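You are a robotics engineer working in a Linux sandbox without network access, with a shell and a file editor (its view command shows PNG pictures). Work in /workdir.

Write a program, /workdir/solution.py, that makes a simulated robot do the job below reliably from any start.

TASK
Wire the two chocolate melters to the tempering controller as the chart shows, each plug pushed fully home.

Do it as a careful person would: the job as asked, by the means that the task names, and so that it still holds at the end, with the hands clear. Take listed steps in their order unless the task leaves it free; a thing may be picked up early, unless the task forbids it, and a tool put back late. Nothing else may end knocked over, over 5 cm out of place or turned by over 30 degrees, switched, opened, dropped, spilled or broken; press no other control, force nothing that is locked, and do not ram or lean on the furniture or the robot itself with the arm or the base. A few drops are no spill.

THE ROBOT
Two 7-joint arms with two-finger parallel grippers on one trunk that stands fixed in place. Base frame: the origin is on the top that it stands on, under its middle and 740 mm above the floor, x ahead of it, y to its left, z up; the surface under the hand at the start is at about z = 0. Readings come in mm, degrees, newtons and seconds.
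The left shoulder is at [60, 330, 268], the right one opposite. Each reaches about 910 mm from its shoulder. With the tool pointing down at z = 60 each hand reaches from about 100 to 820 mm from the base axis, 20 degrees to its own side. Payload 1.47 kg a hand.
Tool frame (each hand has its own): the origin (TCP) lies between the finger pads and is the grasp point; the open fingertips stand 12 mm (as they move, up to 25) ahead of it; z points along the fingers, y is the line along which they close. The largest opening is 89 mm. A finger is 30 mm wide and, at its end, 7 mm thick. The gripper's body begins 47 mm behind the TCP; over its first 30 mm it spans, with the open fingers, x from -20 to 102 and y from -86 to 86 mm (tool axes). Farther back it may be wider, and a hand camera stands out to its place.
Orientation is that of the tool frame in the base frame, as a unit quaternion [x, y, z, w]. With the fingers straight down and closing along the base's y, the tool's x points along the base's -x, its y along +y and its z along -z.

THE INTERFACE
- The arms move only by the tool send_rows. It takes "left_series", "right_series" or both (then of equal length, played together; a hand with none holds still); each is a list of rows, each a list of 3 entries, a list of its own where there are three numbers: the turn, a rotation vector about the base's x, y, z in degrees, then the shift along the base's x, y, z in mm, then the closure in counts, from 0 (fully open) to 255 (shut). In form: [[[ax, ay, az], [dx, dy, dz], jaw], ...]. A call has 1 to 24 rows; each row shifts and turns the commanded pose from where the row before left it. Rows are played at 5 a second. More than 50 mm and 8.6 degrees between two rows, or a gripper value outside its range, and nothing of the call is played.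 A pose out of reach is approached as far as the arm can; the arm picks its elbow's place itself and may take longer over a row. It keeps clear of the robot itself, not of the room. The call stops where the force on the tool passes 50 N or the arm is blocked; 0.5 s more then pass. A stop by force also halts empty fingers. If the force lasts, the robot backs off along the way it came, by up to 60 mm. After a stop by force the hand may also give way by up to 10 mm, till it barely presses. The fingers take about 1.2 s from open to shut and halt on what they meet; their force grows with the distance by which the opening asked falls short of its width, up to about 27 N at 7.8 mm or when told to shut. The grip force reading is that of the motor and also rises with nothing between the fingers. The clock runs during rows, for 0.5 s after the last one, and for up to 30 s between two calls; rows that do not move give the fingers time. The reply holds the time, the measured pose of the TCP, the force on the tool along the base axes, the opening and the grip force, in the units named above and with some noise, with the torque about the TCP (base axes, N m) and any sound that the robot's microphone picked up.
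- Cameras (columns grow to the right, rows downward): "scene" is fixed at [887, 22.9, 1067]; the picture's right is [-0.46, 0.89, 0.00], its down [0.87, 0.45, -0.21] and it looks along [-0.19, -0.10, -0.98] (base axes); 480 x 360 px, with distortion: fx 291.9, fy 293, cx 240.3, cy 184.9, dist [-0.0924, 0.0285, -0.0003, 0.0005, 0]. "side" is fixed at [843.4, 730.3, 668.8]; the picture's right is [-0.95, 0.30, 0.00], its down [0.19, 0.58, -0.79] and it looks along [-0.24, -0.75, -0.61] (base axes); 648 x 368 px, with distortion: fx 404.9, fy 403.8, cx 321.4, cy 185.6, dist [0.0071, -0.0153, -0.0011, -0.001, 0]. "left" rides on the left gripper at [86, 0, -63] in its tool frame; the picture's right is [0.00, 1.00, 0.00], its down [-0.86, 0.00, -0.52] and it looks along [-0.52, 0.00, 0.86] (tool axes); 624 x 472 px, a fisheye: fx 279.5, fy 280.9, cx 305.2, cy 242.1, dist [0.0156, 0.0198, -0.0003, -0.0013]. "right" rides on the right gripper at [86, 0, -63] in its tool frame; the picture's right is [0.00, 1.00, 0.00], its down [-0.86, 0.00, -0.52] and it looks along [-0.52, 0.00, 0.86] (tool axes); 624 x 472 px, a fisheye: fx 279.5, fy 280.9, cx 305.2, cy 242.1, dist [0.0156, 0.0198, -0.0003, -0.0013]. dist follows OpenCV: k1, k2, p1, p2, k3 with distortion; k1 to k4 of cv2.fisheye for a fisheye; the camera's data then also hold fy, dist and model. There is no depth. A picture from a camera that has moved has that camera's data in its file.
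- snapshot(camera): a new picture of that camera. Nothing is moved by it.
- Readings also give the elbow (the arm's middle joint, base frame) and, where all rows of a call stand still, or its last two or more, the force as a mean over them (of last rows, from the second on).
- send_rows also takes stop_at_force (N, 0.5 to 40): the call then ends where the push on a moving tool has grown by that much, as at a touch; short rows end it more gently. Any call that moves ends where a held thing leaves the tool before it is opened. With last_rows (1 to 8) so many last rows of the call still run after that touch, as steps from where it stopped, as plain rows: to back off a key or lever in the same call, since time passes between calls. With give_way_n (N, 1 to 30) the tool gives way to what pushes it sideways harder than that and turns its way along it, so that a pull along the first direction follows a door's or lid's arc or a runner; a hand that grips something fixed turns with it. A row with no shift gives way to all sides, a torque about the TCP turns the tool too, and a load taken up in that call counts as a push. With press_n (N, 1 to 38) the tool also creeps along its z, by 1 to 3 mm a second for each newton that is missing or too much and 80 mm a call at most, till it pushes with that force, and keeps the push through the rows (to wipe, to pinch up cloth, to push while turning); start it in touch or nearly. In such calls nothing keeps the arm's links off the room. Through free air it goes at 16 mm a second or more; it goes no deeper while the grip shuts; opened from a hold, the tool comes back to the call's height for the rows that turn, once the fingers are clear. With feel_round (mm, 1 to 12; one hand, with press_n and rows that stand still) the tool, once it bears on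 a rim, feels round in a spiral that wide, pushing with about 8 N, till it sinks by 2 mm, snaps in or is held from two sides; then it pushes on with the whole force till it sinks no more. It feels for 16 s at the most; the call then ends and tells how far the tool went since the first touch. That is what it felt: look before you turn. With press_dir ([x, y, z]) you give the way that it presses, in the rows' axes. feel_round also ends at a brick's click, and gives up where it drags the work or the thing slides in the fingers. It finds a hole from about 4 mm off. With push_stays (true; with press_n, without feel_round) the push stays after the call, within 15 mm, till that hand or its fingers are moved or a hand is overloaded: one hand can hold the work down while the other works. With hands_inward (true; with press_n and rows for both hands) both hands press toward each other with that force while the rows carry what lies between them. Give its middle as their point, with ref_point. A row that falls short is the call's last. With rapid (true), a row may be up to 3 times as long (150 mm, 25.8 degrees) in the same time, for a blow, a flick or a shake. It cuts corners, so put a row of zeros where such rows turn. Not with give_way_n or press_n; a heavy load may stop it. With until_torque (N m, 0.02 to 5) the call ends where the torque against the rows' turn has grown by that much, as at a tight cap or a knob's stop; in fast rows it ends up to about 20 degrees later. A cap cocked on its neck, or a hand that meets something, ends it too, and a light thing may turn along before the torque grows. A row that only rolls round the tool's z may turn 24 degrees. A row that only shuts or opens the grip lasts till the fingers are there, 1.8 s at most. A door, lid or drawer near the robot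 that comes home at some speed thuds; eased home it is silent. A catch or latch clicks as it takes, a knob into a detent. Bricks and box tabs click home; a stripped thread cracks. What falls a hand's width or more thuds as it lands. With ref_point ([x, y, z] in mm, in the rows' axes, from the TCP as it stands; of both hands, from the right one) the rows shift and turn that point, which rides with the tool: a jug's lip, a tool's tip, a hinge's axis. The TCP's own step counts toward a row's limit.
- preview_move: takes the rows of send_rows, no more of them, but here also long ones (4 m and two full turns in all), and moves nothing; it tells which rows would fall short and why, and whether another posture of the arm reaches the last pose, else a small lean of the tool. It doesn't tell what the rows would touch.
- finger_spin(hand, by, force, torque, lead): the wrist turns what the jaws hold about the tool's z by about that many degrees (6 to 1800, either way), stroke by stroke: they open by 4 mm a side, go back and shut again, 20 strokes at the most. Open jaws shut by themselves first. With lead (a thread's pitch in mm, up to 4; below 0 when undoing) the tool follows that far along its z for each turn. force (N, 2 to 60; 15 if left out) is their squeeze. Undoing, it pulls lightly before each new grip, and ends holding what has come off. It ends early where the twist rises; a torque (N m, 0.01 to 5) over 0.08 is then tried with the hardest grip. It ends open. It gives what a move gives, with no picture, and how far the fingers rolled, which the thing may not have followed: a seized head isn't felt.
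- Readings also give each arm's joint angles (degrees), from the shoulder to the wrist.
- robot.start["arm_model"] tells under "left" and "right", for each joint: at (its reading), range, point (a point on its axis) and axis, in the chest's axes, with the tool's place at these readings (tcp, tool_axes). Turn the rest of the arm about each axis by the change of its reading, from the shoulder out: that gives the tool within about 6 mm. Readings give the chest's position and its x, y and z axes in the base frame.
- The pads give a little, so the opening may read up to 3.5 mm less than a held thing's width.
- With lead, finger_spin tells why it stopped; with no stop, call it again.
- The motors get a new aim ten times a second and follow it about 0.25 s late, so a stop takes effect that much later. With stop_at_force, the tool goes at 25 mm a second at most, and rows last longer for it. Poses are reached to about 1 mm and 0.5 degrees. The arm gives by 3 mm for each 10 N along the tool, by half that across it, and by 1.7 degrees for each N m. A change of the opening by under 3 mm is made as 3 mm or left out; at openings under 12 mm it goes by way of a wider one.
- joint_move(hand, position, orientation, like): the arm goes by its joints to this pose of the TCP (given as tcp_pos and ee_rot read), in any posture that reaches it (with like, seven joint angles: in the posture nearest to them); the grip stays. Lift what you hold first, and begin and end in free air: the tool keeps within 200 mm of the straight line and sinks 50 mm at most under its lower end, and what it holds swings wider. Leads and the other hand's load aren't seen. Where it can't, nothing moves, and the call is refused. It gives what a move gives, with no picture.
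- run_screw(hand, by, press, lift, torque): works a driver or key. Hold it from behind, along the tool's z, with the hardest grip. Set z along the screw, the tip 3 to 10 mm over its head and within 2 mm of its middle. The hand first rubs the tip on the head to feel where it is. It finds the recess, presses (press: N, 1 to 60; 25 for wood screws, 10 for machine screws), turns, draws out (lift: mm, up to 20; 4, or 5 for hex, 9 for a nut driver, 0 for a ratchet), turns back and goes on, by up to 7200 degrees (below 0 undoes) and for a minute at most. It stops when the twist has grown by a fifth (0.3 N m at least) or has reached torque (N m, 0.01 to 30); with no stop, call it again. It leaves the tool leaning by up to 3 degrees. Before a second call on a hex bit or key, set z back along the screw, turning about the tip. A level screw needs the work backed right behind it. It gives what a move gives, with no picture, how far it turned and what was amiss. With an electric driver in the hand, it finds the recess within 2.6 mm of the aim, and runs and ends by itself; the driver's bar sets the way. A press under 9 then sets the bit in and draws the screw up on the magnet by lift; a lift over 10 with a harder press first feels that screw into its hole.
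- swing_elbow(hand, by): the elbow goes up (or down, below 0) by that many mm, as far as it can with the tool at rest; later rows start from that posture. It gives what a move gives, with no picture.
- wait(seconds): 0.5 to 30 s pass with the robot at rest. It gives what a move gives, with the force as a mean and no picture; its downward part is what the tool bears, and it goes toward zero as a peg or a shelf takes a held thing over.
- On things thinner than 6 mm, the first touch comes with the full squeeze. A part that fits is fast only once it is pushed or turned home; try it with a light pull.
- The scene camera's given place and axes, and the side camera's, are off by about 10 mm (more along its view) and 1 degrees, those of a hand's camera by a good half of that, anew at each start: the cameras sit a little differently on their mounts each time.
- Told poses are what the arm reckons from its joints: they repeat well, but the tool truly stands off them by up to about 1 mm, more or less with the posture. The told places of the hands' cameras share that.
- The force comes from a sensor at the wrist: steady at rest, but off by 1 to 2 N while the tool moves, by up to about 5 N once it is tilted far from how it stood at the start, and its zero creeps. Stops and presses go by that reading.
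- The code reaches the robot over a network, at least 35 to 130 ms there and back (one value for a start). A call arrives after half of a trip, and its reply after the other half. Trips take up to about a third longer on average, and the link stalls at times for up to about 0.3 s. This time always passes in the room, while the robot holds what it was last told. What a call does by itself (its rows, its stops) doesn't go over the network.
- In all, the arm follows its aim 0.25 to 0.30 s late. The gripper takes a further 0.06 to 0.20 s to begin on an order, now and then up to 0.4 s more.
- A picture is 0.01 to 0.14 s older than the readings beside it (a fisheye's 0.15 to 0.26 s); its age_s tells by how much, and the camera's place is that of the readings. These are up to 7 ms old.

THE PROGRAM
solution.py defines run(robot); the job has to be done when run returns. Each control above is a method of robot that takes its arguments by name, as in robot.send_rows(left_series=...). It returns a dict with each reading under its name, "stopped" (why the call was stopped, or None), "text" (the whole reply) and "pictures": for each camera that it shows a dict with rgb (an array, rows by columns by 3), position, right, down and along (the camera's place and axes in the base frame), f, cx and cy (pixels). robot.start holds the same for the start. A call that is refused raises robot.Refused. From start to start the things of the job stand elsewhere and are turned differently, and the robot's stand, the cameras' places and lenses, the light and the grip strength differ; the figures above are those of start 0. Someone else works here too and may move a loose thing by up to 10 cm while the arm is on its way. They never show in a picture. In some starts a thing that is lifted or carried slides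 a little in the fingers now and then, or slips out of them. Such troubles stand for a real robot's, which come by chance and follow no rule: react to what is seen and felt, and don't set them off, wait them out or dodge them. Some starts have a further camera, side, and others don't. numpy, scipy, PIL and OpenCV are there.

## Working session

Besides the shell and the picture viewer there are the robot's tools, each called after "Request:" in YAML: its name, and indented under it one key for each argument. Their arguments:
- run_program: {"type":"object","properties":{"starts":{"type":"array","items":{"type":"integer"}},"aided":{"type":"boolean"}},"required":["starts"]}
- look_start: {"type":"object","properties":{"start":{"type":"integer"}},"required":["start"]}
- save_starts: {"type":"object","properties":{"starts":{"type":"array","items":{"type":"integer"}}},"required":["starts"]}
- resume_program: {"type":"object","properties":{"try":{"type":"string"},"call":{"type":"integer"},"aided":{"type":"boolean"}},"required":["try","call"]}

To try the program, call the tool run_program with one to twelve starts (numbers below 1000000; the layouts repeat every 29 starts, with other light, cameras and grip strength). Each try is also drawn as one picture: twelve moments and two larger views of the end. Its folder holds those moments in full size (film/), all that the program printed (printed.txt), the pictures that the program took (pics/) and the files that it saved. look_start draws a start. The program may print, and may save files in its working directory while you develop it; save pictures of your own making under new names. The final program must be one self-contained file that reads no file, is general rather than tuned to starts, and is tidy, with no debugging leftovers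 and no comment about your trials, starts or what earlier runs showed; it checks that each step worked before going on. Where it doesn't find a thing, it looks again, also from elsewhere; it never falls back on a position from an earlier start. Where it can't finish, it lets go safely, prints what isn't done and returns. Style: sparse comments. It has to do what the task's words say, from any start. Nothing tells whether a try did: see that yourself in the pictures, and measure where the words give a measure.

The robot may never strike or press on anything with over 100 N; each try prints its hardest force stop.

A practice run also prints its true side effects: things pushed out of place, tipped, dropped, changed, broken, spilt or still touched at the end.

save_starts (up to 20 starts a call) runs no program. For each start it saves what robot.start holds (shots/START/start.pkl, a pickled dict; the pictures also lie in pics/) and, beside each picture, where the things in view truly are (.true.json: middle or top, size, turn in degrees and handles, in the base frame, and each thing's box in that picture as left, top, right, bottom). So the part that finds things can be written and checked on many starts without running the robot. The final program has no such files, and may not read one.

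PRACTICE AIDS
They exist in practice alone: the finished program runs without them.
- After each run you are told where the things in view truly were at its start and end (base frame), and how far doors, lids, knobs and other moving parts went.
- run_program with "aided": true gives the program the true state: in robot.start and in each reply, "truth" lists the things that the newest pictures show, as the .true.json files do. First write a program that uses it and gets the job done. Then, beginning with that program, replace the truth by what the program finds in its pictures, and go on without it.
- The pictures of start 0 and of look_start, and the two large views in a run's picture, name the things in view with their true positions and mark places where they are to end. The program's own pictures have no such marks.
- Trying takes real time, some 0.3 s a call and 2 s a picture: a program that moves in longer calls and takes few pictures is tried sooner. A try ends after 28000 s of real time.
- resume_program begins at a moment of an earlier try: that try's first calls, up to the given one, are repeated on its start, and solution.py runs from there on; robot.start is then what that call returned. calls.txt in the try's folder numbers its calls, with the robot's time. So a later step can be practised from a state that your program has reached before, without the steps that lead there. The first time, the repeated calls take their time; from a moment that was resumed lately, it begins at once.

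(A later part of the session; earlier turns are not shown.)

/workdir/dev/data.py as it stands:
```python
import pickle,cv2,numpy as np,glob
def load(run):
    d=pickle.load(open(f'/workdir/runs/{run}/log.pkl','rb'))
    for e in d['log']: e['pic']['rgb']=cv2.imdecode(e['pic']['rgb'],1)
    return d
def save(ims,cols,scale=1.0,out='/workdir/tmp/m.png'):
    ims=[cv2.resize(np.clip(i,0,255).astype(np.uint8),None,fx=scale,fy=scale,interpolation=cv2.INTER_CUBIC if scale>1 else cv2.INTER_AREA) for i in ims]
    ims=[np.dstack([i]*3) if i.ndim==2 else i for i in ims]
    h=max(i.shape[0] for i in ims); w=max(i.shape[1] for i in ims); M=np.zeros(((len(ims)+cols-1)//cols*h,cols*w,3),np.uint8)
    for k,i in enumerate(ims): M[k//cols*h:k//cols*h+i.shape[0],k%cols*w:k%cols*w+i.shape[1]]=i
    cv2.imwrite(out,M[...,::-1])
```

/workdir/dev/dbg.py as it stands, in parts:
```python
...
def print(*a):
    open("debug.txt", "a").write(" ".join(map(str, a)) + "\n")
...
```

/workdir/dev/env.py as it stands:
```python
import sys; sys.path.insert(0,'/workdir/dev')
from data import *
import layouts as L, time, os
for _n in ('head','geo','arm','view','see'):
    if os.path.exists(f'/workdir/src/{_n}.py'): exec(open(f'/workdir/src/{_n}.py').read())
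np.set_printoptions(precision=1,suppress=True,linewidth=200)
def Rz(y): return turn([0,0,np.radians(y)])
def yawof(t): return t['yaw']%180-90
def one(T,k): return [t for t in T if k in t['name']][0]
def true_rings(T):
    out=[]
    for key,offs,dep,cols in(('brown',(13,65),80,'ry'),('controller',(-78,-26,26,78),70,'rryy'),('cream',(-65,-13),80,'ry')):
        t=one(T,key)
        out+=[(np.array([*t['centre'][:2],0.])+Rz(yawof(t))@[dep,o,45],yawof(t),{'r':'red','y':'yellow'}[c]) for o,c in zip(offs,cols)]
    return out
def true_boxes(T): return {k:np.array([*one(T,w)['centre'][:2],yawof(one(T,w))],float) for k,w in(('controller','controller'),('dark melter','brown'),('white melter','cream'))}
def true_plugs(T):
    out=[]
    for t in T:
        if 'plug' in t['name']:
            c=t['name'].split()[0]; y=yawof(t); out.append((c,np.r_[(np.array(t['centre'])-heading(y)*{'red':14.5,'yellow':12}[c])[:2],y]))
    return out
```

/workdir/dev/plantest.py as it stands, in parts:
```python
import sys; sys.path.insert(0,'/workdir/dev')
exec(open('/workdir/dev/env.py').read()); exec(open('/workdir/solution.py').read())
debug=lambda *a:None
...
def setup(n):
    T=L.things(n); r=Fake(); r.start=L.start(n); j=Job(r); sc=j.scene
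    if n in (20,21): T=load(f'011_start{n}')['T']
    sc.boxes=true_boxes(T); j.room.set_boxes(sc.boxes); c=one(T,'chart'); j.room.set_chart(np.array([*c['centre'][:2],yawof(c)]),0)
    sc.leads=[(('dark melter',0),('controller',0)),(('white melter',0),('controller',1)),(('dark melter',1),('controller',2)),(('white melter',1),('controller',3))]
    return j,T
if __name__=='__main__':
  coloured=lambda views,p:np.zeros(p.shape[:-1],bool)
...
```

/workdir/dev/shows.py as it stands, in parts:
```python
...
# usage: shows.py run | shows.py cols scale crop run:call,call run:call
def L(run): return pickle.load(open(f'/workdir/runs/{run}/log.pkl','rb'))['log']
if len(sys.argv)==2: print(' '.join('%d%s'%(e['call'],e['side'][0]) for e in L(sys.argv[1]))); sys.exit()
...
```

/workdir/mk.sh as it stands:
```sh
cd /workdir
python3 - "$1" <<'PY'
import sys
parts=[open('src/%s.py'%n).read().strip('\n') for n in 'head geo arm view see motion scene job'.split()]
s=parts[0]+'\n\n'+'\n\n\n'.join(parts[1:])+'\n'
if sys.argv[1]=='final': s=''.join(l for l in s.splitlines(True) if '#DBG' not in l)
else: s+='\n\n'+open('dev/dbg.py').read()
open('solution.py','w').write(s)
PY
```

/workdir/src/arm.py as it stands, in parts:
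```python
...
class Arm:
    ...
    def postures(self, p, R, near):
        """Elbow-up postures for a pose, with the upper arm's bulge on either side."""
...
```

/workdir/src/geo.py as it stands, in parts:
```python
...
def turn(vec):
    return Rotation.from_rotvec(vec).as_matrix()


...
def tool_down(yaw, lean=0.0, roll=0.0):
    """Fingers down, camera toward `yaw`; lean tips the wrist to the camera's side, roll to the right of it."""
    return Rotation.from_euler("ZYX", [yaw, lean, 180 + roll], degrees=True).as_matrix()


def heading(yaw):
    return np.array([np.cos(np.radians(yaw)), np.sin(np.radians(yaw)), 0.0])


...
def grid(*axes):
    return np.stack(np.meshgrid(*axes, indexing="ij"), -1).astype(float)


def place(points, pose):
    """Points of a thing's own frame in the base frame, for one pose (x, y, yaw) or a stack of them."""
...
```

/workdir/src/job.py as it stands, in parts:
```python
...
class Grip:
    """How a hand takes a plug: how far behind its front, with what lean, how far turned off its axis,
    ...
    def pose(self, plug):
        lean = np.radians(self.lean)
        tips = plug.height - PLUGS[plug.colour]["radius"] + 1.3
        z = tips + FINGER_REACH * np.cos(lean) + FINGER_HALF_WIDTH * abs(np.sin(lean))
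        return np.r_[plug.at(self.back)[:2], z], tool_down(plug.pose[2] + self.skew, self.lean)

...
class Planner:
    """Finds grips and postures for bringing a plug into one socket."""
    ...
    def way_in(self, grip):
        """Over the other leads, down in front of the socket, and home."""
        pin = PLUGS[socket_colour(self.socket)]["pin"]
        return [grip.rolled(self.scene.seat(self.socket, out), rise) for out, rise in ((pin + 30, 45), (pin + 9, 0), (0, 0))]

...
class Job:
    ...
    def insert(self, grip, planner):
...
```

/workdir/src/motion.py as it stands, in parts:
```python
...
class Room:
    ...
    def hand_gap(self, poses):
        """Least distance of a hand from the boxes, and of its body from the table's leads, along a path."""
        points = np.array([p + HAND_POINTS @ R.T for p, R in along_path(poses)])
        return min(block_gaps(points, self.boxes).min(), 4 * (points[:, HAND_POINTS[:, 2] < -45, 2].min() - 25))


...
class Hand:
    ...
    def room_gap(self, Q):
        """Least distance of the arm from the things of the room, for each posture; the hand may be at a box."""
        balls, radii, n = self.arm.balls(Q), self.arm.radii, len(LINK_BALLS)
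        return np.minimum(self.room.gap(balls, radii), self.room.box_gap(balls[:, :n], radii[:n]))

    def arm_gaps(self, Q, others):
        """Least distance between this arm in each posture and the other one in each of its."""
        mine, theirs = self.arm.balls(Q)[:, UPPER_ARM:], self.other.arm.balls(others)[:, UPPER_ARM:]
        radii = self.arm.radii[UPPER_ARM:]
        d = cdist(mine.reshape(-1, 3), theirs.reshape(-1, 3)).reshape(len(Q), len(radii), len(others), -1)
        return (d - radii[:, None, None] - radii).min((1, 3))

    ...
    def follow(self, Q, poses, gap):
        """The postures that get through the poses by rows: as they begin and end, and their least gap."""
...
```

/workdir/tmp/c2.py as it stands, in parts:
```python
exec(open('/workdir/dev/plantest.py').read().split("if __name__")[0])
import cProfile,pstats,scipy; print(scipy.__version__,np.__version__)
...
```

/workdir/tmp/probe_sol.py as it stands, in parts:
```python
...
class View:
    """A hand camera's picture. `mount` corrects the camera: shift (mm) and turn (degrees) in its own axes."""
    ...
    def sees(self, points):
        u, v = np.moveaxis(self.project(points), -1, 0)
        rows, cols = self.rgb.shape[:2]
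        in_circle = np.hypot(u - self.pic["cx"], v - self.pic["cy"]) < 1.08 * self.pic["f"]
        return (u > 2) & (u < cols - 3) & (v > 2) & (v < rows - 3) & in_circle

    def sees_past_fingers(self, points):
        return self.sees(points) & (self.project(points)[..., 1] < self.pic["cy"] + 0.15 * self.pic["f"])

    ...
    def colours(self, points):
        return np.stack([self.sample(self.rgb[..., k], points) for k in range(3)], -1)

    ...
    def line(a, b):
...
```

View /workdir/tmp/m.png

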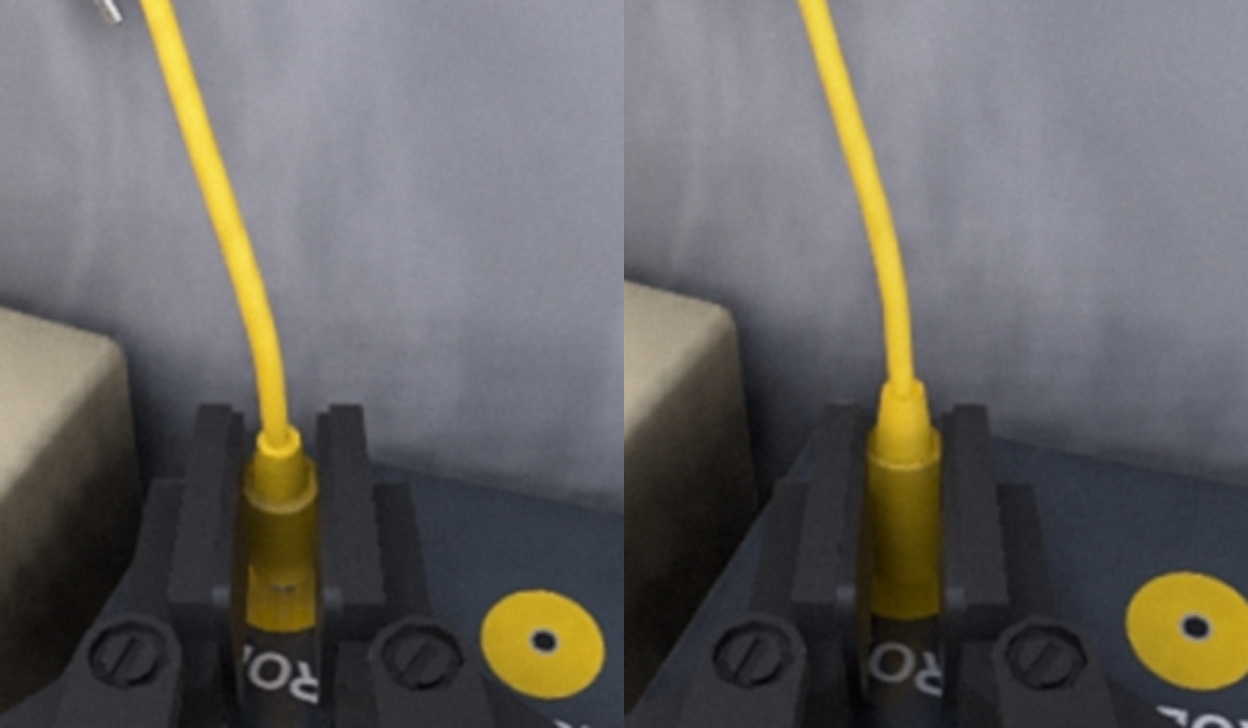

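```bash
cd /workdir && cat > dev/top.py <<'EOF'
import sys,pickle; sys.path.insert(0,'/workdir/dev')
exec(open('/workdir/dev/env.py').read())
def entries(run):
    log=pickle.load(open(f'/workdir/runs/{run}/log.pkl','rb'))['log']
    for e in log:
        t=e['truth']; e['T']=(t['things'] if isinstance(t,dict) else t) or []
    return log
def view_of(e):
    p=dict(e['pic']); p['rgb']=cv2.imdecode(p['rgb'],1); return View(p,e['mount'])
def top(views,x0=480,x1=900,y0=-520,y1=480,res=1.0,z=4):
    cells=grid(np.arange(x0,x1,res),np.arange(y0,y1,res),[z])[:,:,0]
    d=np.array([np.linalg.norm(cells-v.pos,axis=-1)+1e3*~v.sees_past_fingers(cells)+1e3*~v.sees(cells) for v in views]).argmin(0)
    im=np.zeros(cells.shape)
    for k,v in enumerate(views): im[d==k]=v.colours(cells[d==k])
    return np.ascontiguousarray(im[...,::-1].clip(0,255).astype(np.uint8))
if __name__=='__main__':
    ims=[]
    for a in sys.argv[2:]:
        run,calls=a.split(':'); log=entries(run)
        vs=[view_of(min(log,key=lambda e:abs(e['call']-int(c)))) for c in calls.split(',')]
        im=top(vs,res=1.4); cv2.putText(im,a[9:],(4,290),0,0.5,(0,255,0),1); ims.append(im)
    cols=int(sys.argv[1])
    while len(ims)%cols: ims.append(ims[0]*0)
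    cv2.imwrite('/workdir/tmp/m.png',np.vstack([np.hstack(ims[k:k+cols]) for k in range(0,len(ims),cols)]))
EOF
rm -f tmp/m.png; python3 dev/top.py 2 $(for n in 30 34 35 36 37 38 39 40; do c=$(grep -m1 "survey call" runs/015_start$n/debug.txt | awk '{print $3}'); echo 015_start$n:$c,$((c-3)); done)
```

```text
(no output)
```

View /workdir/tmp/m.png

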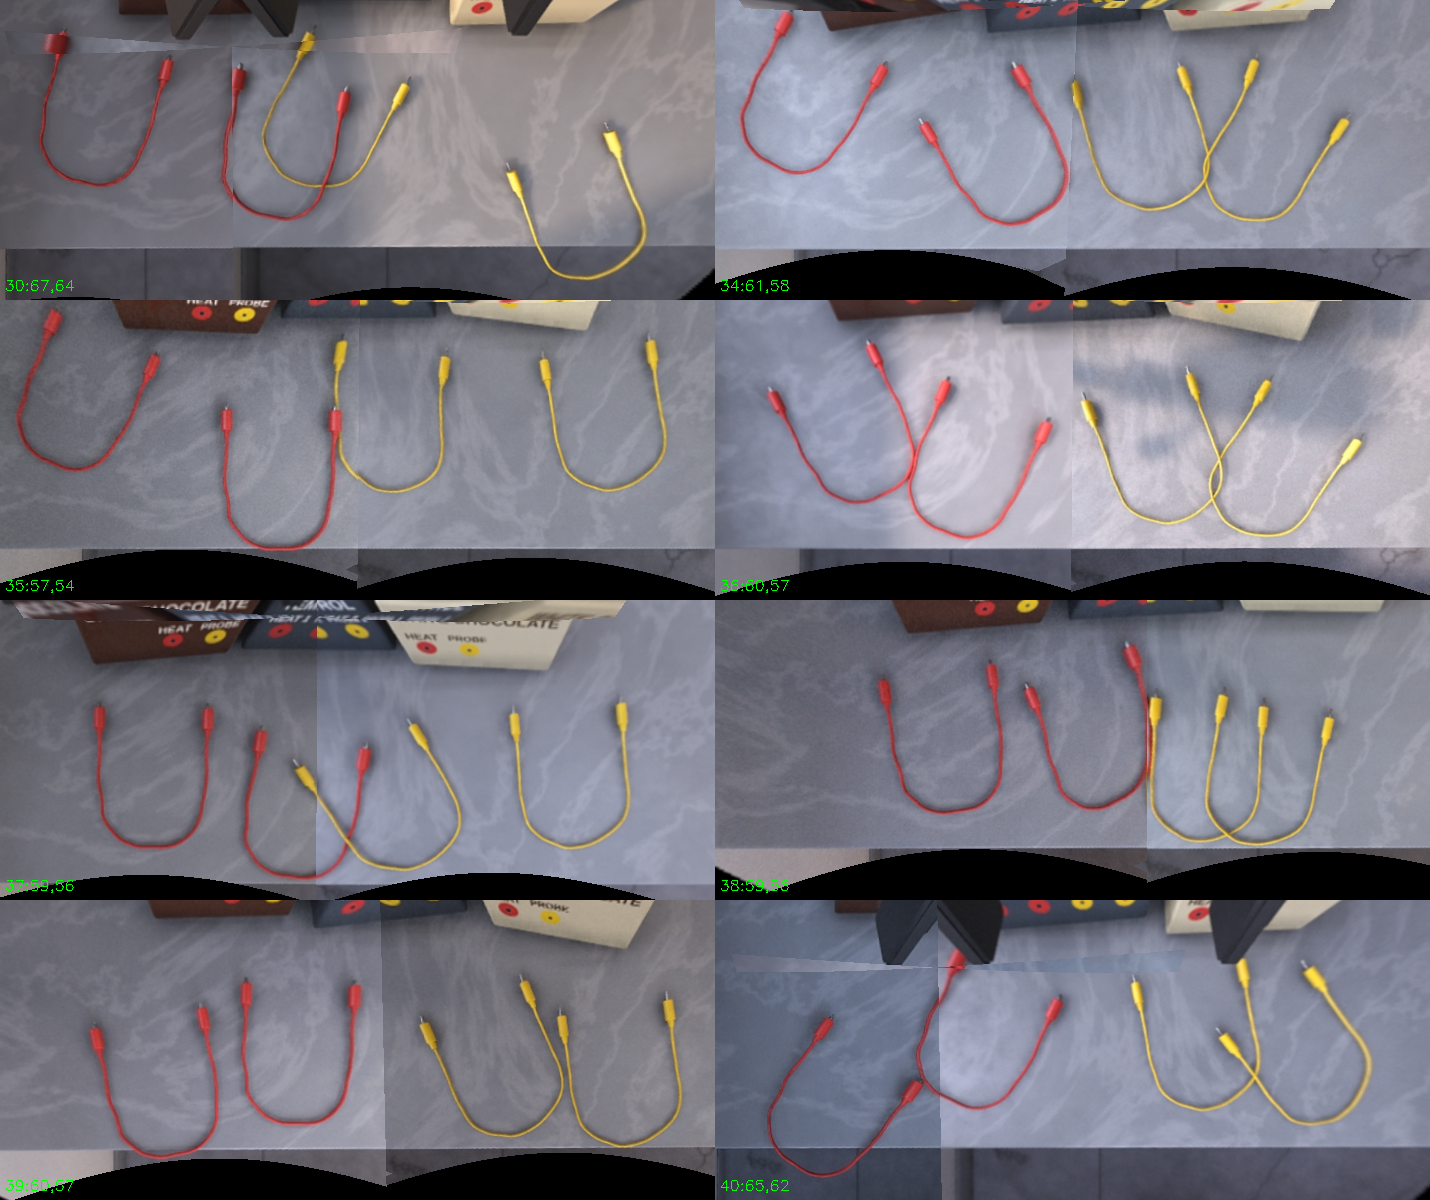

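```bash
cd /workdir && bash mk.sh dev && cat > tmp/holds.py <<'EOF'
import sys; sys.argv=sys.argv[:1]+sys.argv[1:]
__name__='x'; exec(open('/workdir/dev/plantest.py').read())
import builtins; print=builtins.print
def holds(sc,hand,socket,opts):
    name,index=socket; box,pose=BOXES[name],sc.boxes[name]; out=[]
    for along,roll,spin,lean in opts(box):
        R=turn(heading(pose[2])*np.radians(-hand.outward*roll))@turn(heading(pose[2]+90)*np.radians(lean))@tool_down(pose[2]+spin*hand.outward)
        p=place([-box['rim'],along,box['height']],pose)-25*R[:,2]
        Q=hand.arm.postures(p,R,hand.q)
        if len(Q):
            g=hand.room_gap(Q); Q=Q[g>7]; g=g[g>7]
            out+=[(q,gg,(along-box['sockets'][index],roll,spin,lean)) for q,gg in zip(Q,g)]
    return out
opts=lambda box: itertools.product(np.linspace(-1,1,5)*(box['width']-25),(0,20,40),(0,90,180),(0,))
for n in map(int,sys.argv[1:]):
    j,T=setup(n); sc=j.scene; line=[]
    for s in [(('dark melter'),0),('dark melter',1)]+[('controller',k) for k in range(4)]+[('white melter',0),('white melter',1)]:
        res=[]
        for hand in j.hands:
            pl=Planner.__new__(Planner); pl.scene,pl.socket,pl.room=sc,s,sc.room
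            E=[]
            for lean,roll in ((3,0),(3,18),(-8,0),(-8,20),(10,30)):
                way=pl.way_in(Grip(hand,23,lean,0,roll))
                if sc.room.hand_gap(way)<2: continue
                _,e,g=hand.follow(hand.arm.postures(*way[1],hand.q),way[1:],hand.room_gap); E+=[(q,gg,(lean,roll)) for q,gg in zip(e,g)]
            if not E: continue
            H=holds(sc,hand.other,s,opts)
            if not H: continue
            G=np.minimum(np.minimum(hand.arm_gaps(np.array([e[0] for e in E]),np.array([h[0] for h in H])),[h[1] for h in H]),np.array([e[1] for e in E])[:,None])
            if G.max()<7: continue
            a,b=np.unravel_index(G.argmax(),G.shape)
            near=np.array([abs(h[2][0])<=75 and h[2][2]!=90 for h in H])
            res.append('%s%d/%d'%(hand.side[0],G.max(),G[:,near].max() if near.any() else -9)+('%s%s'%(E[a][2],np.array(H[b][2]).astype(int)) if G.max()<25 else '')).__class__
        line.append(s[0][0]+str(s[1])+':'+','.join(res).replace(' ','_').replace('__','_'))
    print(n,' '.join(line),flush=True)
EOF
(python3 tmp/holds.py 1 2 3 4 6 > tmp/h1.txt &  python3 tmp/holds.py 12 16 17 19 24 26 > tmp/h2.txt; wait); cat tmp/h1.txt tmp/h2.txt
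```

```text
1 d0:r45/45 d1:r45/45 c0:l18/18(3,_18)[-7_20_0_0] c1:l54/54,r49/46 c2:l54/45,r49/49 c3:r35/35 w0:l52/52,r29/29 w1:l54/54,r20/20(10,_30)[-58__0__0__0]
2 d0:l33/33,r45/45 d1:r35/35 c0:l55/51,r22/22(3,_0)[35_40_0_0] c1:l66/59,r37/37 c2:l70/61,r25/25 c3:l70/53,r8/8(-8,_0)[-35_40_180__0] w0:l52/52 w1:l53/53
3 d0:r48/48 d1:r36/36 c0:l65/51,r45/30 c1:l75/75,r43/32 c2:l76/61,r42/42 c3:r21/21(3,_18)[-35_40_90__0] w0:l52/49 w1:l52/52
4 d0:r48/48 d1:r48/48 c0:l16/11(-8,_0)[-7_40_90_0],r67/38 c1:l35/35,r67/54 c2:l35/35,r54/54 c3:l28/28,r51/51 w0:l47/47,r71/56 w1:l53/53
6 d0:l8/8(10,_30)[-82__0__0__0],r54/54 d1:l15/15(3,_18)[-134__0__0__0],r52/52 c0:l37/36 c1:l55/55,r65/59 c2:l63/56,r58/58 c3:l63/52,r51/51 w0:l49/49 w1:l49/49
12 d0:l32/32,r52/52 d1:l36/36,r52/52 c0:l46/46 c1:l55/55,r47/47 c2:l59/46,r45/45 c3:r31/31 w0:l49/49 w1:l49/49
16 d0:r52/52 d1:l49/49,r53/53 c0:l49/47 c1:l56/55,r33/33 c2:l68/56,r27/27 c3:l68/37,r15/15(-8,_0)[_7_40_90_0] w0:l43/43 w1:l43/43
17 d0:r45/45 d1:l8/8(10,_30)[-134__0__0__0],r45/45 c0:l51/51,r61/57 c1:l64/64,r61/59 c2:l64/56,r50/50 c3:r45/45 w0:l52/52 w1:l54/54
19 d0:r53/53 d1:l24/24(10,_30)[-134__0__0__0],r53/53 c0:l44/44 c1:l55/55,r50/50 c2:l58/52,r53/53 c3:r41/41 w0:l52/52 w1:l54/54
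24 d0:l50/50,r40/40 d1:l66/61,r29/29 c0:l56/48 c1:l57/56,r21/21(-8,_0)[26_40_0_0] c2:l58/55,r14/14(-8,_0)[16_40_90_0] c3:l58/52 w0:l33/33 w1:l33/33
26 d0:l11/11(10,_30)[-82__0__0__0],r51/51 d1:r52/52 c0:l67/51,r42/42 c1:l74/74,r33/33 c2:l79/77,r21/21(10,_30)[-111__20_180__0] c3:l80/57,r9/9(10,_30)[-163__0__90__0] w0:l43/43 w1:l43/43
```

```bash
cd /workdir && sed -i 's/for lean,roll in ((3,0),(3,18),(-8,0),(-8,20),(10,30)):/for lean,roll in ((3,0),(3,18),(-8,0),(-8,20),(10,30),(3,-15),(3,-28),(10,-15),(10,0)):/; s/for s in \[((.dark melter.),0),(.dark melter.,1)\]+\[(.controller.,k) for k in range(4)\]+.*/for s in [("controller",0),("controller",3)]:/; s/if G.max()<25 else/if G.max()<125 else/' tmp/holds.py && (python3 tmp/holds.py 0 1 2 3 4 5 6 7 8 9 10 11 12 13 14 > tmp/h1.txt &  python3 tmp/holds.py 15 16 17 18 19 20 21 22 23 24 25 26 27 28 > tmp/h2.txt; wait); cat tmp/h1.txt tmp/h2.txt | sed 's/_\+/ /g'
```

```text
0 c0:r75/43(10, 0)[163 0 0 0] c3:l64/54(3, 0)[-163 0 0 0],r57/51(10, 30)[ 7 20 90 0]
1 c0:l18/18(3, 18)[-7 20 0 0],r49/20(3, -15)[163 0 0 0] c3:l20/8(3, -15)[-163 0 0 0],r35/35(10, 30)[ 7 20 0 0]
2 c0:l55/51(10, 30)[-7 20 90 0],r22/22(3, 0)[35 40 0 0] c3:l70/53(3, 0)[-163 0 0 0],r8/8(-8, 0)[-35 40 180 0]
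3 c0:l65/51(10, 30)[-7 40 90 0],r45/30(-8, 0)[120 20 0 0] c3:l75/20(3, -15)[-163 40 0 0],r21/21(3, 18)[-35 40 90 0]
4 c0:l16/11(-8, 0)[-7 40 90 0],r67/43(3, 0)[163 0 0 0] c3:l28/28(10, 30)[-163 0 0 0],r51/51(10, 30)[ 7 40 0 0]
5 c0:r90/65(3, 0)[163 0 0 0] c3:l72/43(10, 0)[-163 0 0 0],r61/51(10, 30)[ 7 20 90 0]
6 c0:l37/36(3, 18)[-7 20 90 0],r59/19(3, -15)[120 40 0 0] c3:l63/52(3, 0)[-163 0 0 0],r51/51(10, 30)[ 7 40 0 0]
7 c0:l31/31(-8, 0)[ -7 40 180 0],r66/58(3, 0)[120 0 90 0] c3:l88/43(10, 0)[-163 0 0 0],r61/51(10, 30)[ 7 20 90 0]
8 c0:l27/27(10, 30)[-7 0 0 0],r74/43(10, 0)[163 0 0 0] c3:l26/18(3, -15)[-163 0 0 0],r52/51(10, 30)[ 7 20 90 0]
9 c0:l23/23(10, 30)[-7 0 0 0],r68/38(3, 0)[163 0 0 0] c3:l29/29(3, 0)[-163 0 0 0],r48/44(10, 30)[ 7 0 90 0]
10 c0:l58/51(10, 30)[-7 20 90 0],r72/64(3, 0)[163 0 0 0] c3:l74/37(3, 0)[-163 40 0 0],r32/32(3, 18)[ 7 20 90 0]
11 c0:r70/57(3, 0)[163 0 0 0] c3:r61/49(10, 30)[ 7 20 90 0]
12 c0:l46/46(10, 30)[-7 40 0 0],r26/20(3, -15)[78 20 90 0] c3:l55/20(3, -15)[-163 0 0 0],r31/31(10, 30)[ 7 20 0 0]
13 c0:l29/29(3, 18)[ -7 0 180 0],r67/64(3, 0)[120 0 90 0] c3:l79/39(3, 0)[-163 40 0 0],r61/51(10, 30)[ 7 20 90 0]
14 c0:l42/42(10, 30)[-7 20 0 0],r21/12(3, -15)[78 40 0 0] c3:l55/20(3, -15)[-163 0 0 0],r13/13(3, 18)[-35 40 90 0]
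15 c0:l52/51(10, 30)[-7 20 90 0],r63/58(3, 18)[78 0 90 0] c3:l56/54(3, 0)[-163 0 0 0],r30/30(3, 18)[-35 20 180 0]
16 c0:l49/47(10, 30)[-7 20 90 0],r12/12(3, -15)[35 40 90 0] c3:l68/43(3, 0)[-163 0 0 0],r15/15(-8, 0)[ 7 40 90 0]
17 c0:l51/51(10, 30)[-7 40 0 0],r61/57(3, 18)[120 0 0 0] c3:l19/19(10, -15)[-163 0 0 0],r45/45(10, 30)[ 7 0 90 0]
18 c0:r69/52(3, 0)[163 40 0 0] c3:l22/22(10, 30)[-163 0 0 0],r61/58(10, 30)[ 7 20 90 0]
19 c0:l44/44(10, 30)[-7 0 90 0],r45/43(10, 0)[35 40 90 0] c3:l53/37(10, 0)[-163 0 0 0],r41/41(10, 30)[-35 40 90 0]
20 c0:l39/39(3, 18)[-7 20 90 0],r87/75(3, 0)[120 20 0 0] c3:l39/39(3, -15)[-163 0 0 0],r44/44(10, 30)[-78 20 180 0]
21 c0:l18/18(10, 30)[-7 0 0 0],r80/27(3, -15)[163 40 0 0] c3:l65/57(3, 18)[-163 0 0 0],r67/51(10, 30)[ 7 40 90 0]
22 c0:l52/43(10, 30)[-7 20 90 0],r52/52(10, 30)[-7 20 90 0] c3:l84/58(3, 0)[-163 0 0 0],r14/14(10, 30)[-163 20 90 0]
23 c0:r67/25(3, -15)[163 40 0 0] c3:r61/51(10, 30)[ 7 20 90 0]
24 c0:l56/48(10, 30)[-7 20 90 0] c3:l58/52(3, 0)[-163 0 0 0]
25 c0:l48/43(10, 30)[-7 0 90 0],r49/39(3, 0)[78 20 0 0] c3:l70/41(3, 0)[-163 0 0 0],r28/28(3, 18)[ 7 20 90 0]
26 c0:l67/51(10, 30)[-7 40 90 0],r42/42(10, 30)[ -7 0 180 0] c3:l80/57(-8, 0)[-163 40 0 0],r9/9(10, 30)[-163 0 90 0]
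27 c0:l17/17(3, 18)[-7 0 90 0],r83/55(3, 0)[163 0 0 0] c3:l20/20(3, -15)[-163 0 0 0],r63/51(10, 30)[ 7 40 90 0]
28 c0:l40/40(10, 30)[-7 20 0 0],r49/20(3, -15)[163 0 0 0] c3:l49/20(3, -15)[-163 0 0 0],r41/41(10, 30)[ 7 20 0 0]
```

```bash
cd /workdir; wc -l src/*.py dev/*; cat mk.sh; cat src/head.py src/geo.py src/arm.py src/view.py
```

```text
   92 src/arm.py
   89 src/geo.py
   11 src/head.py
  396 src/job.py
  193 src/motion.py
  206 src/scene.py
  307 src/see.py
   62 src/view.py
   37 dev/base.py
    1 dev/brief.sh
   31 dev/cam.py
   11 dev/data.py
   44 dev/dbg.py
   22 dev/env.py
   53 dev/feas.py
   25 dev/kin.py
   20 dev/layouts.py
    1 dev/mkx.sh
    1 dev/model0.py
   12 dev/mont.py
   22 dev/plantest.py
   15 dev/shows.py
   24 dev/top.py
    1 dev/tr.sh
   26 dev/xjob.py
 1702 total
cd /workdir
python3 - "$1" <<'PY'
import sys
parts=[open('src/%s.py'%n).read().strip('\n') for n in 'head geo arm view see motion scene job'.split()]
s=parts[0]+'\n\n'+'\n\n\n'.join(parts[1:])+'\n'
if sys.argv[1]=='final': s=''.join(l for l in s.splitlines(True) if '#DBG' not in l)
else: s+='\n\n'+open('dev/dbg.py').read()
open('solution.py','w').write(s)
PY
import collections
import itertools
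from dataclasses import dataclass

import cv2
import numpy as np
from scipy import ndimage
from scipy.optimize import least_squares
from scipy.spatial.distance import cdist
from scipy.spatial.transform import Rotation

# ---------------------------------------------------------------- the things, in mm

SOCKET_Z, RING_RADIUS = 45.0, 12.15
# all from the box's middle: sockets along the face, the face, the sides, and the back rim that a hand may press on
MELTER = dict(colours=("red", "yellow"), depth=80, width=95, rim=66, height=129)
BOXES = {"controller": dict(sockets=(-78, -26, 26, 78), colours=("red", "red", "yellow", "yellow"),
                            depth=70, width=110, rim=45, height=103),
         "dark melter": dict(MELTER, sockets=(12, 64)),
         "white melter": dict(MELTER, sockets=(-64, -12))}
PLUGS = {"red": dict(radius=7.5, pin=9.5, cord=4.5), "yellow": dict(radius=6.25, pin=14.0, cord=3.5)}
BODY, TAIL, CORD_LENGTH, CORD_Z = 28.0, 38.0, 385.0, 3.0
CHART_LEAN, CHART_DOT_DROP = 20.0, 123.0
# the sockets as the chart draws them, and how far from its middle
CHART_DOTS = {("dark melter", 0): -171, ("dark melter", 1): -121, ("controller", 0): -67, ("controller", 1): -23,
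              ("controller", 2): 21, ("controller", 3): 63, ("white melter", 0): 119, ("white melter", 1): 168}
RING_SEEN, PLUG_SEEN, CHART_SEEN, LINE_SEEN, NO_LINK = 0.17, 0.3, 0.2, 0.08, 30.0
WALL_DISTANCE, LEAST_GAP, GOOD_GAP = 620.0, 7.0, 15.0
FINGER_REACH, FINGER_HALF_WIDTH = 25.0, 15.0
UP = np.array([0.0, 0.0, 1.0])


# ---------------------------------------------------------------- geometry

def turn(vec):
    return Rotation.from_rotvec(vec).as_matrix()


def turn_between(R0, R1):
    return Rotation.from_matrix(R1 @ np.swapaxes(R0, -1, -2)).as_rotvec()


def tool_down(yaw, lean=0.0, roll=0.0):
    """Fingers down, camera toward `yaw`; lean tips the wrist to the camera's side, roll to the right of it."""
    return Rotation.from_euler("ZYX", [yaw, lean, 180 + roll], degrees=True).as_matrix()


def heading(yaw):
    return np.array([np.cos(np.radians(yaw)), np.sin(np.radians(yaw)), 0.0])


def wrap(degrees):
    return (degrees + 180) % 360 - 180


def grid(*axes):
    return np.stack(np.meshgrid(*axes, indexing="ij"), -1).astype(float)


def place(points, pose):
    """Points of a thing's own frame in the base frame, for one pose (x, y, yaw) or a stack of them."""
    points, pose = np.asarray(points, float), np.asarray(pose, float)
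    x, y, yaw = np.moveaxis(pose.reshape(pose.shape[:-1] + (1,) * (points.ndim - 1) + (3,)), -1, 0)
    c, s = np.cos(np.radians(yaw)), np.sin(np.radians(yaw))
    a, b, z = np.moveaxis(points, -1, 0)
    return np.stack([x + c * a - s * b, y + s * a + c * b, z + 0 * x], -1)


def climb(score, pose, step, rounds):
    """The best pose near a guess, by ever finer grids."""
    offsets = grid(*[np.arange(-3, 4)] * 3).reshape(-1, 3)
    for k in range(rounds):
        poses = pose + offsets * step / 2 ** k
        scores = score(poses)
        pose = poses[scores.argmax()]
    return pose, scores.max()


def block(pose, centre, half, lean=0.0):
    """A cuboid (centre, axes, half sizes) given in the frame of a thing."""
    return place(centre, pose), Rotation.from_euler("ZY", [pose[2], lean], degrees=True).as_matrix(), np.array(half)


def block_gaps(points, blocks):
    """Distance of each point from the nearest of the blocks, below zero inside it."""
    gaps = np.full(points.shape[:-1], np.inf)
    for centre, axes, half in blocks:
        out = np.abs((points - centre) @ axes) - half
        gaps = np.minimum(gaps, np.linalg.norm(np.maximum(out, 0), axis=-1) + np.minimum(out.max(-1), 0))
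    return gaps


def pose_steps(p0, R0, p1, R1, mm=40.0, degrees=8.0):
    vec = turn_between(R0, R1)
    n = int(max(1, np.ceil(np.linalg.norm(p1 - p0) / mm), np.ceil(np.degrees(np.linalg.norm(vec)) / degrees)))
    return [(p0 + (p1 - p0) * k / n, turn(vec * k / n) @ R0) for k in range(1, n + 1)]


def along_path(poses):
    return poses[:1] + [step for a, b in zip(poses, poses[1:]) for step in pose_steps(*a, *b, 30, 12)]
# ---------------------------------------------------------------- arm model

ARM_LENGTH, WRIST_BACK = 722.0, 247.0
# link, centre (ahead, inward, up from the shoulder, arm upright and folded), radius
LINK_BALLS = np.array([
    [0, 0, 0, 0, 52], [0, 0, 45, 0, 50],
    [1, 0, 85, 0, 46], [1, 0, 85, 45, 46], [1, 0, 85, 90, 48], [1, 0, 85, 130, 50],
    [1, 0, 45, 130, 52], [1, 0, 0, 50, 50], [1, 0, 0, 90, 52], [1, 0, 0, 130, 52],
    [1, 0, 0, 170, 52], [1, 0, 0, 210, 52],
    [2, 10, -20, 245, 55], [2, 30, -45, 270, 55], [2, 52, -50, 293, 52],
    [3, 52, 10, 293, 50], [3, 52, 55, 293, 50], [3, 95, 55, 285, 52], [3, 130, 35, 255, 54],
    [3, 130, 10, 210, 52], [3, 130, 0, 165, 48], [3, 130, 0, 120, 46],
    [4, 130, 0, 80, 46], [4, 130, -30, 40, 44], [4, 130, -50, -5, 42], [4, 130, -50, -50, 44],
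    [5, 130, 0, -50, 46], [5, 130, 35, -50, 44], [5, 170, 0, -50, 48], [5, 206, 0, -35, 48],
    [5, 206, 0, -80, 46], [5, 206, 0, -125, 44]], float)
UPPER_ARM = np.count_nonzero(LINK_BALLS[:, 0] < 2)
# centre in the tool frame, radius
HAND_BALLS = np.array([[0, 0, -140, 48], [0, 22, -90, 38], [0, -22, -90, 38], [0, 52, -60, 24], [0, -52, -60, 24],
                       [95, 0, -85, 26], [60, 0, -115, 22], [-42, 0, -108, 28], [0, 0, 0, 28]], float)
# the hand more closely, as points on its outline; each part is given by x from, x to, half of y, z from, z to
HAND_PARTS = [(-15, 15, 22, -10, 25), (-15, 15, 40, -35, -10), (-20, 20, 66, -77, -47), (-34, 34, 56, -120, -80),
              (-42, 42, 54, -190, -120), (-60, -35, 20, -130, -86), (78, 116, 20, -105, -68)]
HAND_POINTS = np.vstack([grid([x0, x1], np.linspace(-y, y, 5), np.linspace(z0, z1, 5)).reshape(-1, 3)
                         for x0, x1, y, z0, z1 in HAND_PARTS])


class Arm:
    """Kinematics and a hull of balls, for many postures (rows of Q, radians) at once."""

    def __init__(self, start, side):
        model, chest = start["arm_model"][side], np.array(start["chest position"])
        self.inward = 1.0 if side == "right" else -1.0
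        self.at = np.radians(model["at"])
        self.low, self.high = np.radians(np.array(model["range"]) + [3, -3]).T
        self.points = np.array(model["point"]) + chest
        self.axes = np.array(model["axis"]) / np.linalg.norm(model["axis"], axis=1)[:, None]
        self.cross = np.cross(np.eye(3), self.axes[:, None])
        self.tcp = np.array(model["tcp"]) + chest
        self.tool = Rotation.from_matrix(np.array(model["tool_axes"]).T).as_matrix()
        link = LINK_BALLS[:, 0].astype(int)
        R, t = self.links(np.radians([[0, 0, 0, 180, 0, 0, 0]]))
        centres = self.points[1] + LINK_BALLS[:, 1:4] * [1, self.inward, 1]
        centres = np.einsum("nji,nj->ni", R[0, link], centres - t[0, link])
        self.centres = np.vstack([centres, self.tcp + HAND_BALLS[:, :3] @ self.tool.T])
        self.link = np.r_[link, [6] * len(HAND_BALLS)]
        self.radii = np.r_[LINK_BALLS[:, 4], HAND_BALLS[:, 3]]

    def links(self, Q):
        angle = (Q - self.at)[..., None, None]
        R = np.eye(3) + np.sin(angle) * self.cross + (1 - np.cos(angle)) * (self.cross @ self.cross)
        t = self.points - np.einsum("nkij,kj->nki", R, self.points)
        for i in range(1, 7):
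            t[:, i] = np.einsum("nij,nj->ni", R[:, i - 1], t[:, i]) + t[:, i - 1]
            R[:, i] = R[:, i - 1] @ R[:, i]
        return R, t

    def pose(self, q):
        R, t = self.links(q[None])
        return R[0, 6] @ self.tcp + t[0, 6], R[0, 6] @ self.tool

    def balls(self, Q):
        R, t = self.links(Q)
        return np.einsum("nkij,kj->nki", R[:, self.link], self.centres) + t[:, self.link]

    def solve(self, Q, p, R, rounds=12):
        """Least joint motion to the pose, as the robot's own rows make it; also tells which got there."""
        for _ in range(rounds):
            Rl, tl = self.links(Q)
            tcp = Rl[:, 6] @ self.tcp + tl[:, 6]
            err = np.c_[(p - tcp) / 1000, turn_between(Rl[:, 6] @ self.tool, R)]
            there = (err ** 2).sum(1) < 1e-6
            if there.all():
                break
            axes = np.einsum("nkij,kj->nki", Rl, self.axes)
            lever = (tcp[:, None] - np.einsum("nkij,kj->nki", Rl, self.points) - tl) / 1000
            Jt = np.concatenate([np.cross(axes, lever), axes], 2)
            step = (Jt @ np.linalg.solve(Jt.swapaxes(1, 2) @ Jt + 1e-5 * np.eye(6), err[..., None]))[..., 0]
            Q = np.clip(Q + step / np.maximum(1, np.abs(step).max(1, keepdims=True) / 0.35), self.low, self.high)
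        return Q, there

    def may_reach(self, p, R):
        """A quick bound: the wrist has to lie within the arm's length of the shoulder."""
        return np.linalg.norm(p - WRIST_BACK * R[:, 2] - self.points[1]) < ARM_LENGTH

    def postures(self, p, R, near):
        """Elbow-up postures for a pose, with the upper arm's bulge on either side."""
        if not self.may_reach(p, R):
            return np.zeros((0, 7))
        seeds = [[j1, j2, j3, 90, 0, 60, 0] for swing in range(-54, 101, 14)
                 for j1, j2, j3 in ((20 - swing, 40, swing), (200 - swing, -40, swing - 180))]
        Q, there = self.solve(np.vstack([np.radians(seeds), near]), p, R, 30)
        return Q[there & (Q[:, 0] > -1.1)]
# ---------------------------------------------------------------- pictures

def tint(rgb, colour):
    """How clearly each pixel has the colour of the red or the yellow parts: about 0.5 on them."""
    r, g, b = np.moveaxis(np.asarray(rgb, np.float32), -1, 0)
    if colour == "red":
        return (r - np.maximum(g, b) - 1.5 * np.maximum(g - b - 15, 0)) / (r + 70)
    return (np.minimum(r, g) - b - 1.5 * np.maximum(r - 1.3 * g, 0)) / (np.maximum(r, g) + 70)


class View:
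    """A hand camera's picture. `mount` corrects the camera: shift (mm) and turn (degrees) in its own axes."""

    def __init__(self, pic, mount):
        self.pic = pic
        self.rgb = pic["rgb"].astype(np.float32)
        self.maps = {colour: np.maximum(tint(self.rgb, colour), 0) for colour in PLUGS}
        self.wide_maps = {colour: ndimage.maximum_filter(image, 3) for colour, image in self.maps.items()}
        self.told_axes = Rotation.from_matrix(np.array([pic["right"], pic["down"], pic["along"]])).as_matrix()
        self.set_mount(mount)

    def set_mount(self, mount):
        self.pos = np.array(self.pic["position"]) + mount[:3] @ self.told_axes
        self.axes = turn(np.radians(mount[3:6])) @ self.told_axes

    def project(self, points):
        pic, d = self.pic, self.pic["dist"]
        c = (points - self.pos) @ self.axes.T
        r = np.hypot(c[..., 0], c[..., 1]) + 1e-9
        angle = np.minimum(np.arctan2(r, c[..., 2]), 1.5)
        s = angle ** 2
        k = angle * (1 + s * (d[0] + s * (d[1] + s * (d[2] + s * d[3])))) / r
        return np.stack([pic["f"] * c[..., 0] * k + pic["cx"], pic["fy"] * c[..., 1] * k + pic["cy"]], -1)

    def sees(self, points):
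        u, v = np.moveaxis(self.project(points), -1, 0)
        rows, cols = self.rgb.shape[:2]
        in_circle = np.hypot(u - self.pic["cx"], v - self.pic["cy"]) < 1.08 * self.pic["f"]
        return (u > 2) & (u < cols - 3) & (v > 2) & (v < rows - 3) & in_circle

    def sees_past_fingers(self, points):
        return self.sees(points) & (self.project(points)[..., 1] < self.pic["cy"] + 0.15 * self.pic["f"])

    def hidden(self, points, blocks):
        """Which points lie in or behind one of the blocks."""
        sights = points + np.multiply.outer(np.linspace(0, 0.8, 50), self.pos - points)
        return block_gaps(sights, blocks).min(0) < 4

    def sample(self, image, points):
        pixels = self.project(points)
        return ndimage.map_coordinates(image, [pixels[..., 1], pixels[..., 0]], order=1)

    def tint(self, colour, points):
        return self.sample(self.maps[colour], points)

    def colours(self, points):
        return np.stack([self.sample(self.rgb[..., k], points) for k in range(3)], -1)

    def onto_level(self, points, z):
        """Where the sight lines through the points meet a level plane."""
        rays = points - self.pos
        return self.pos + rays * (z - self.pos[2]) / rays[..., 2:]
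```

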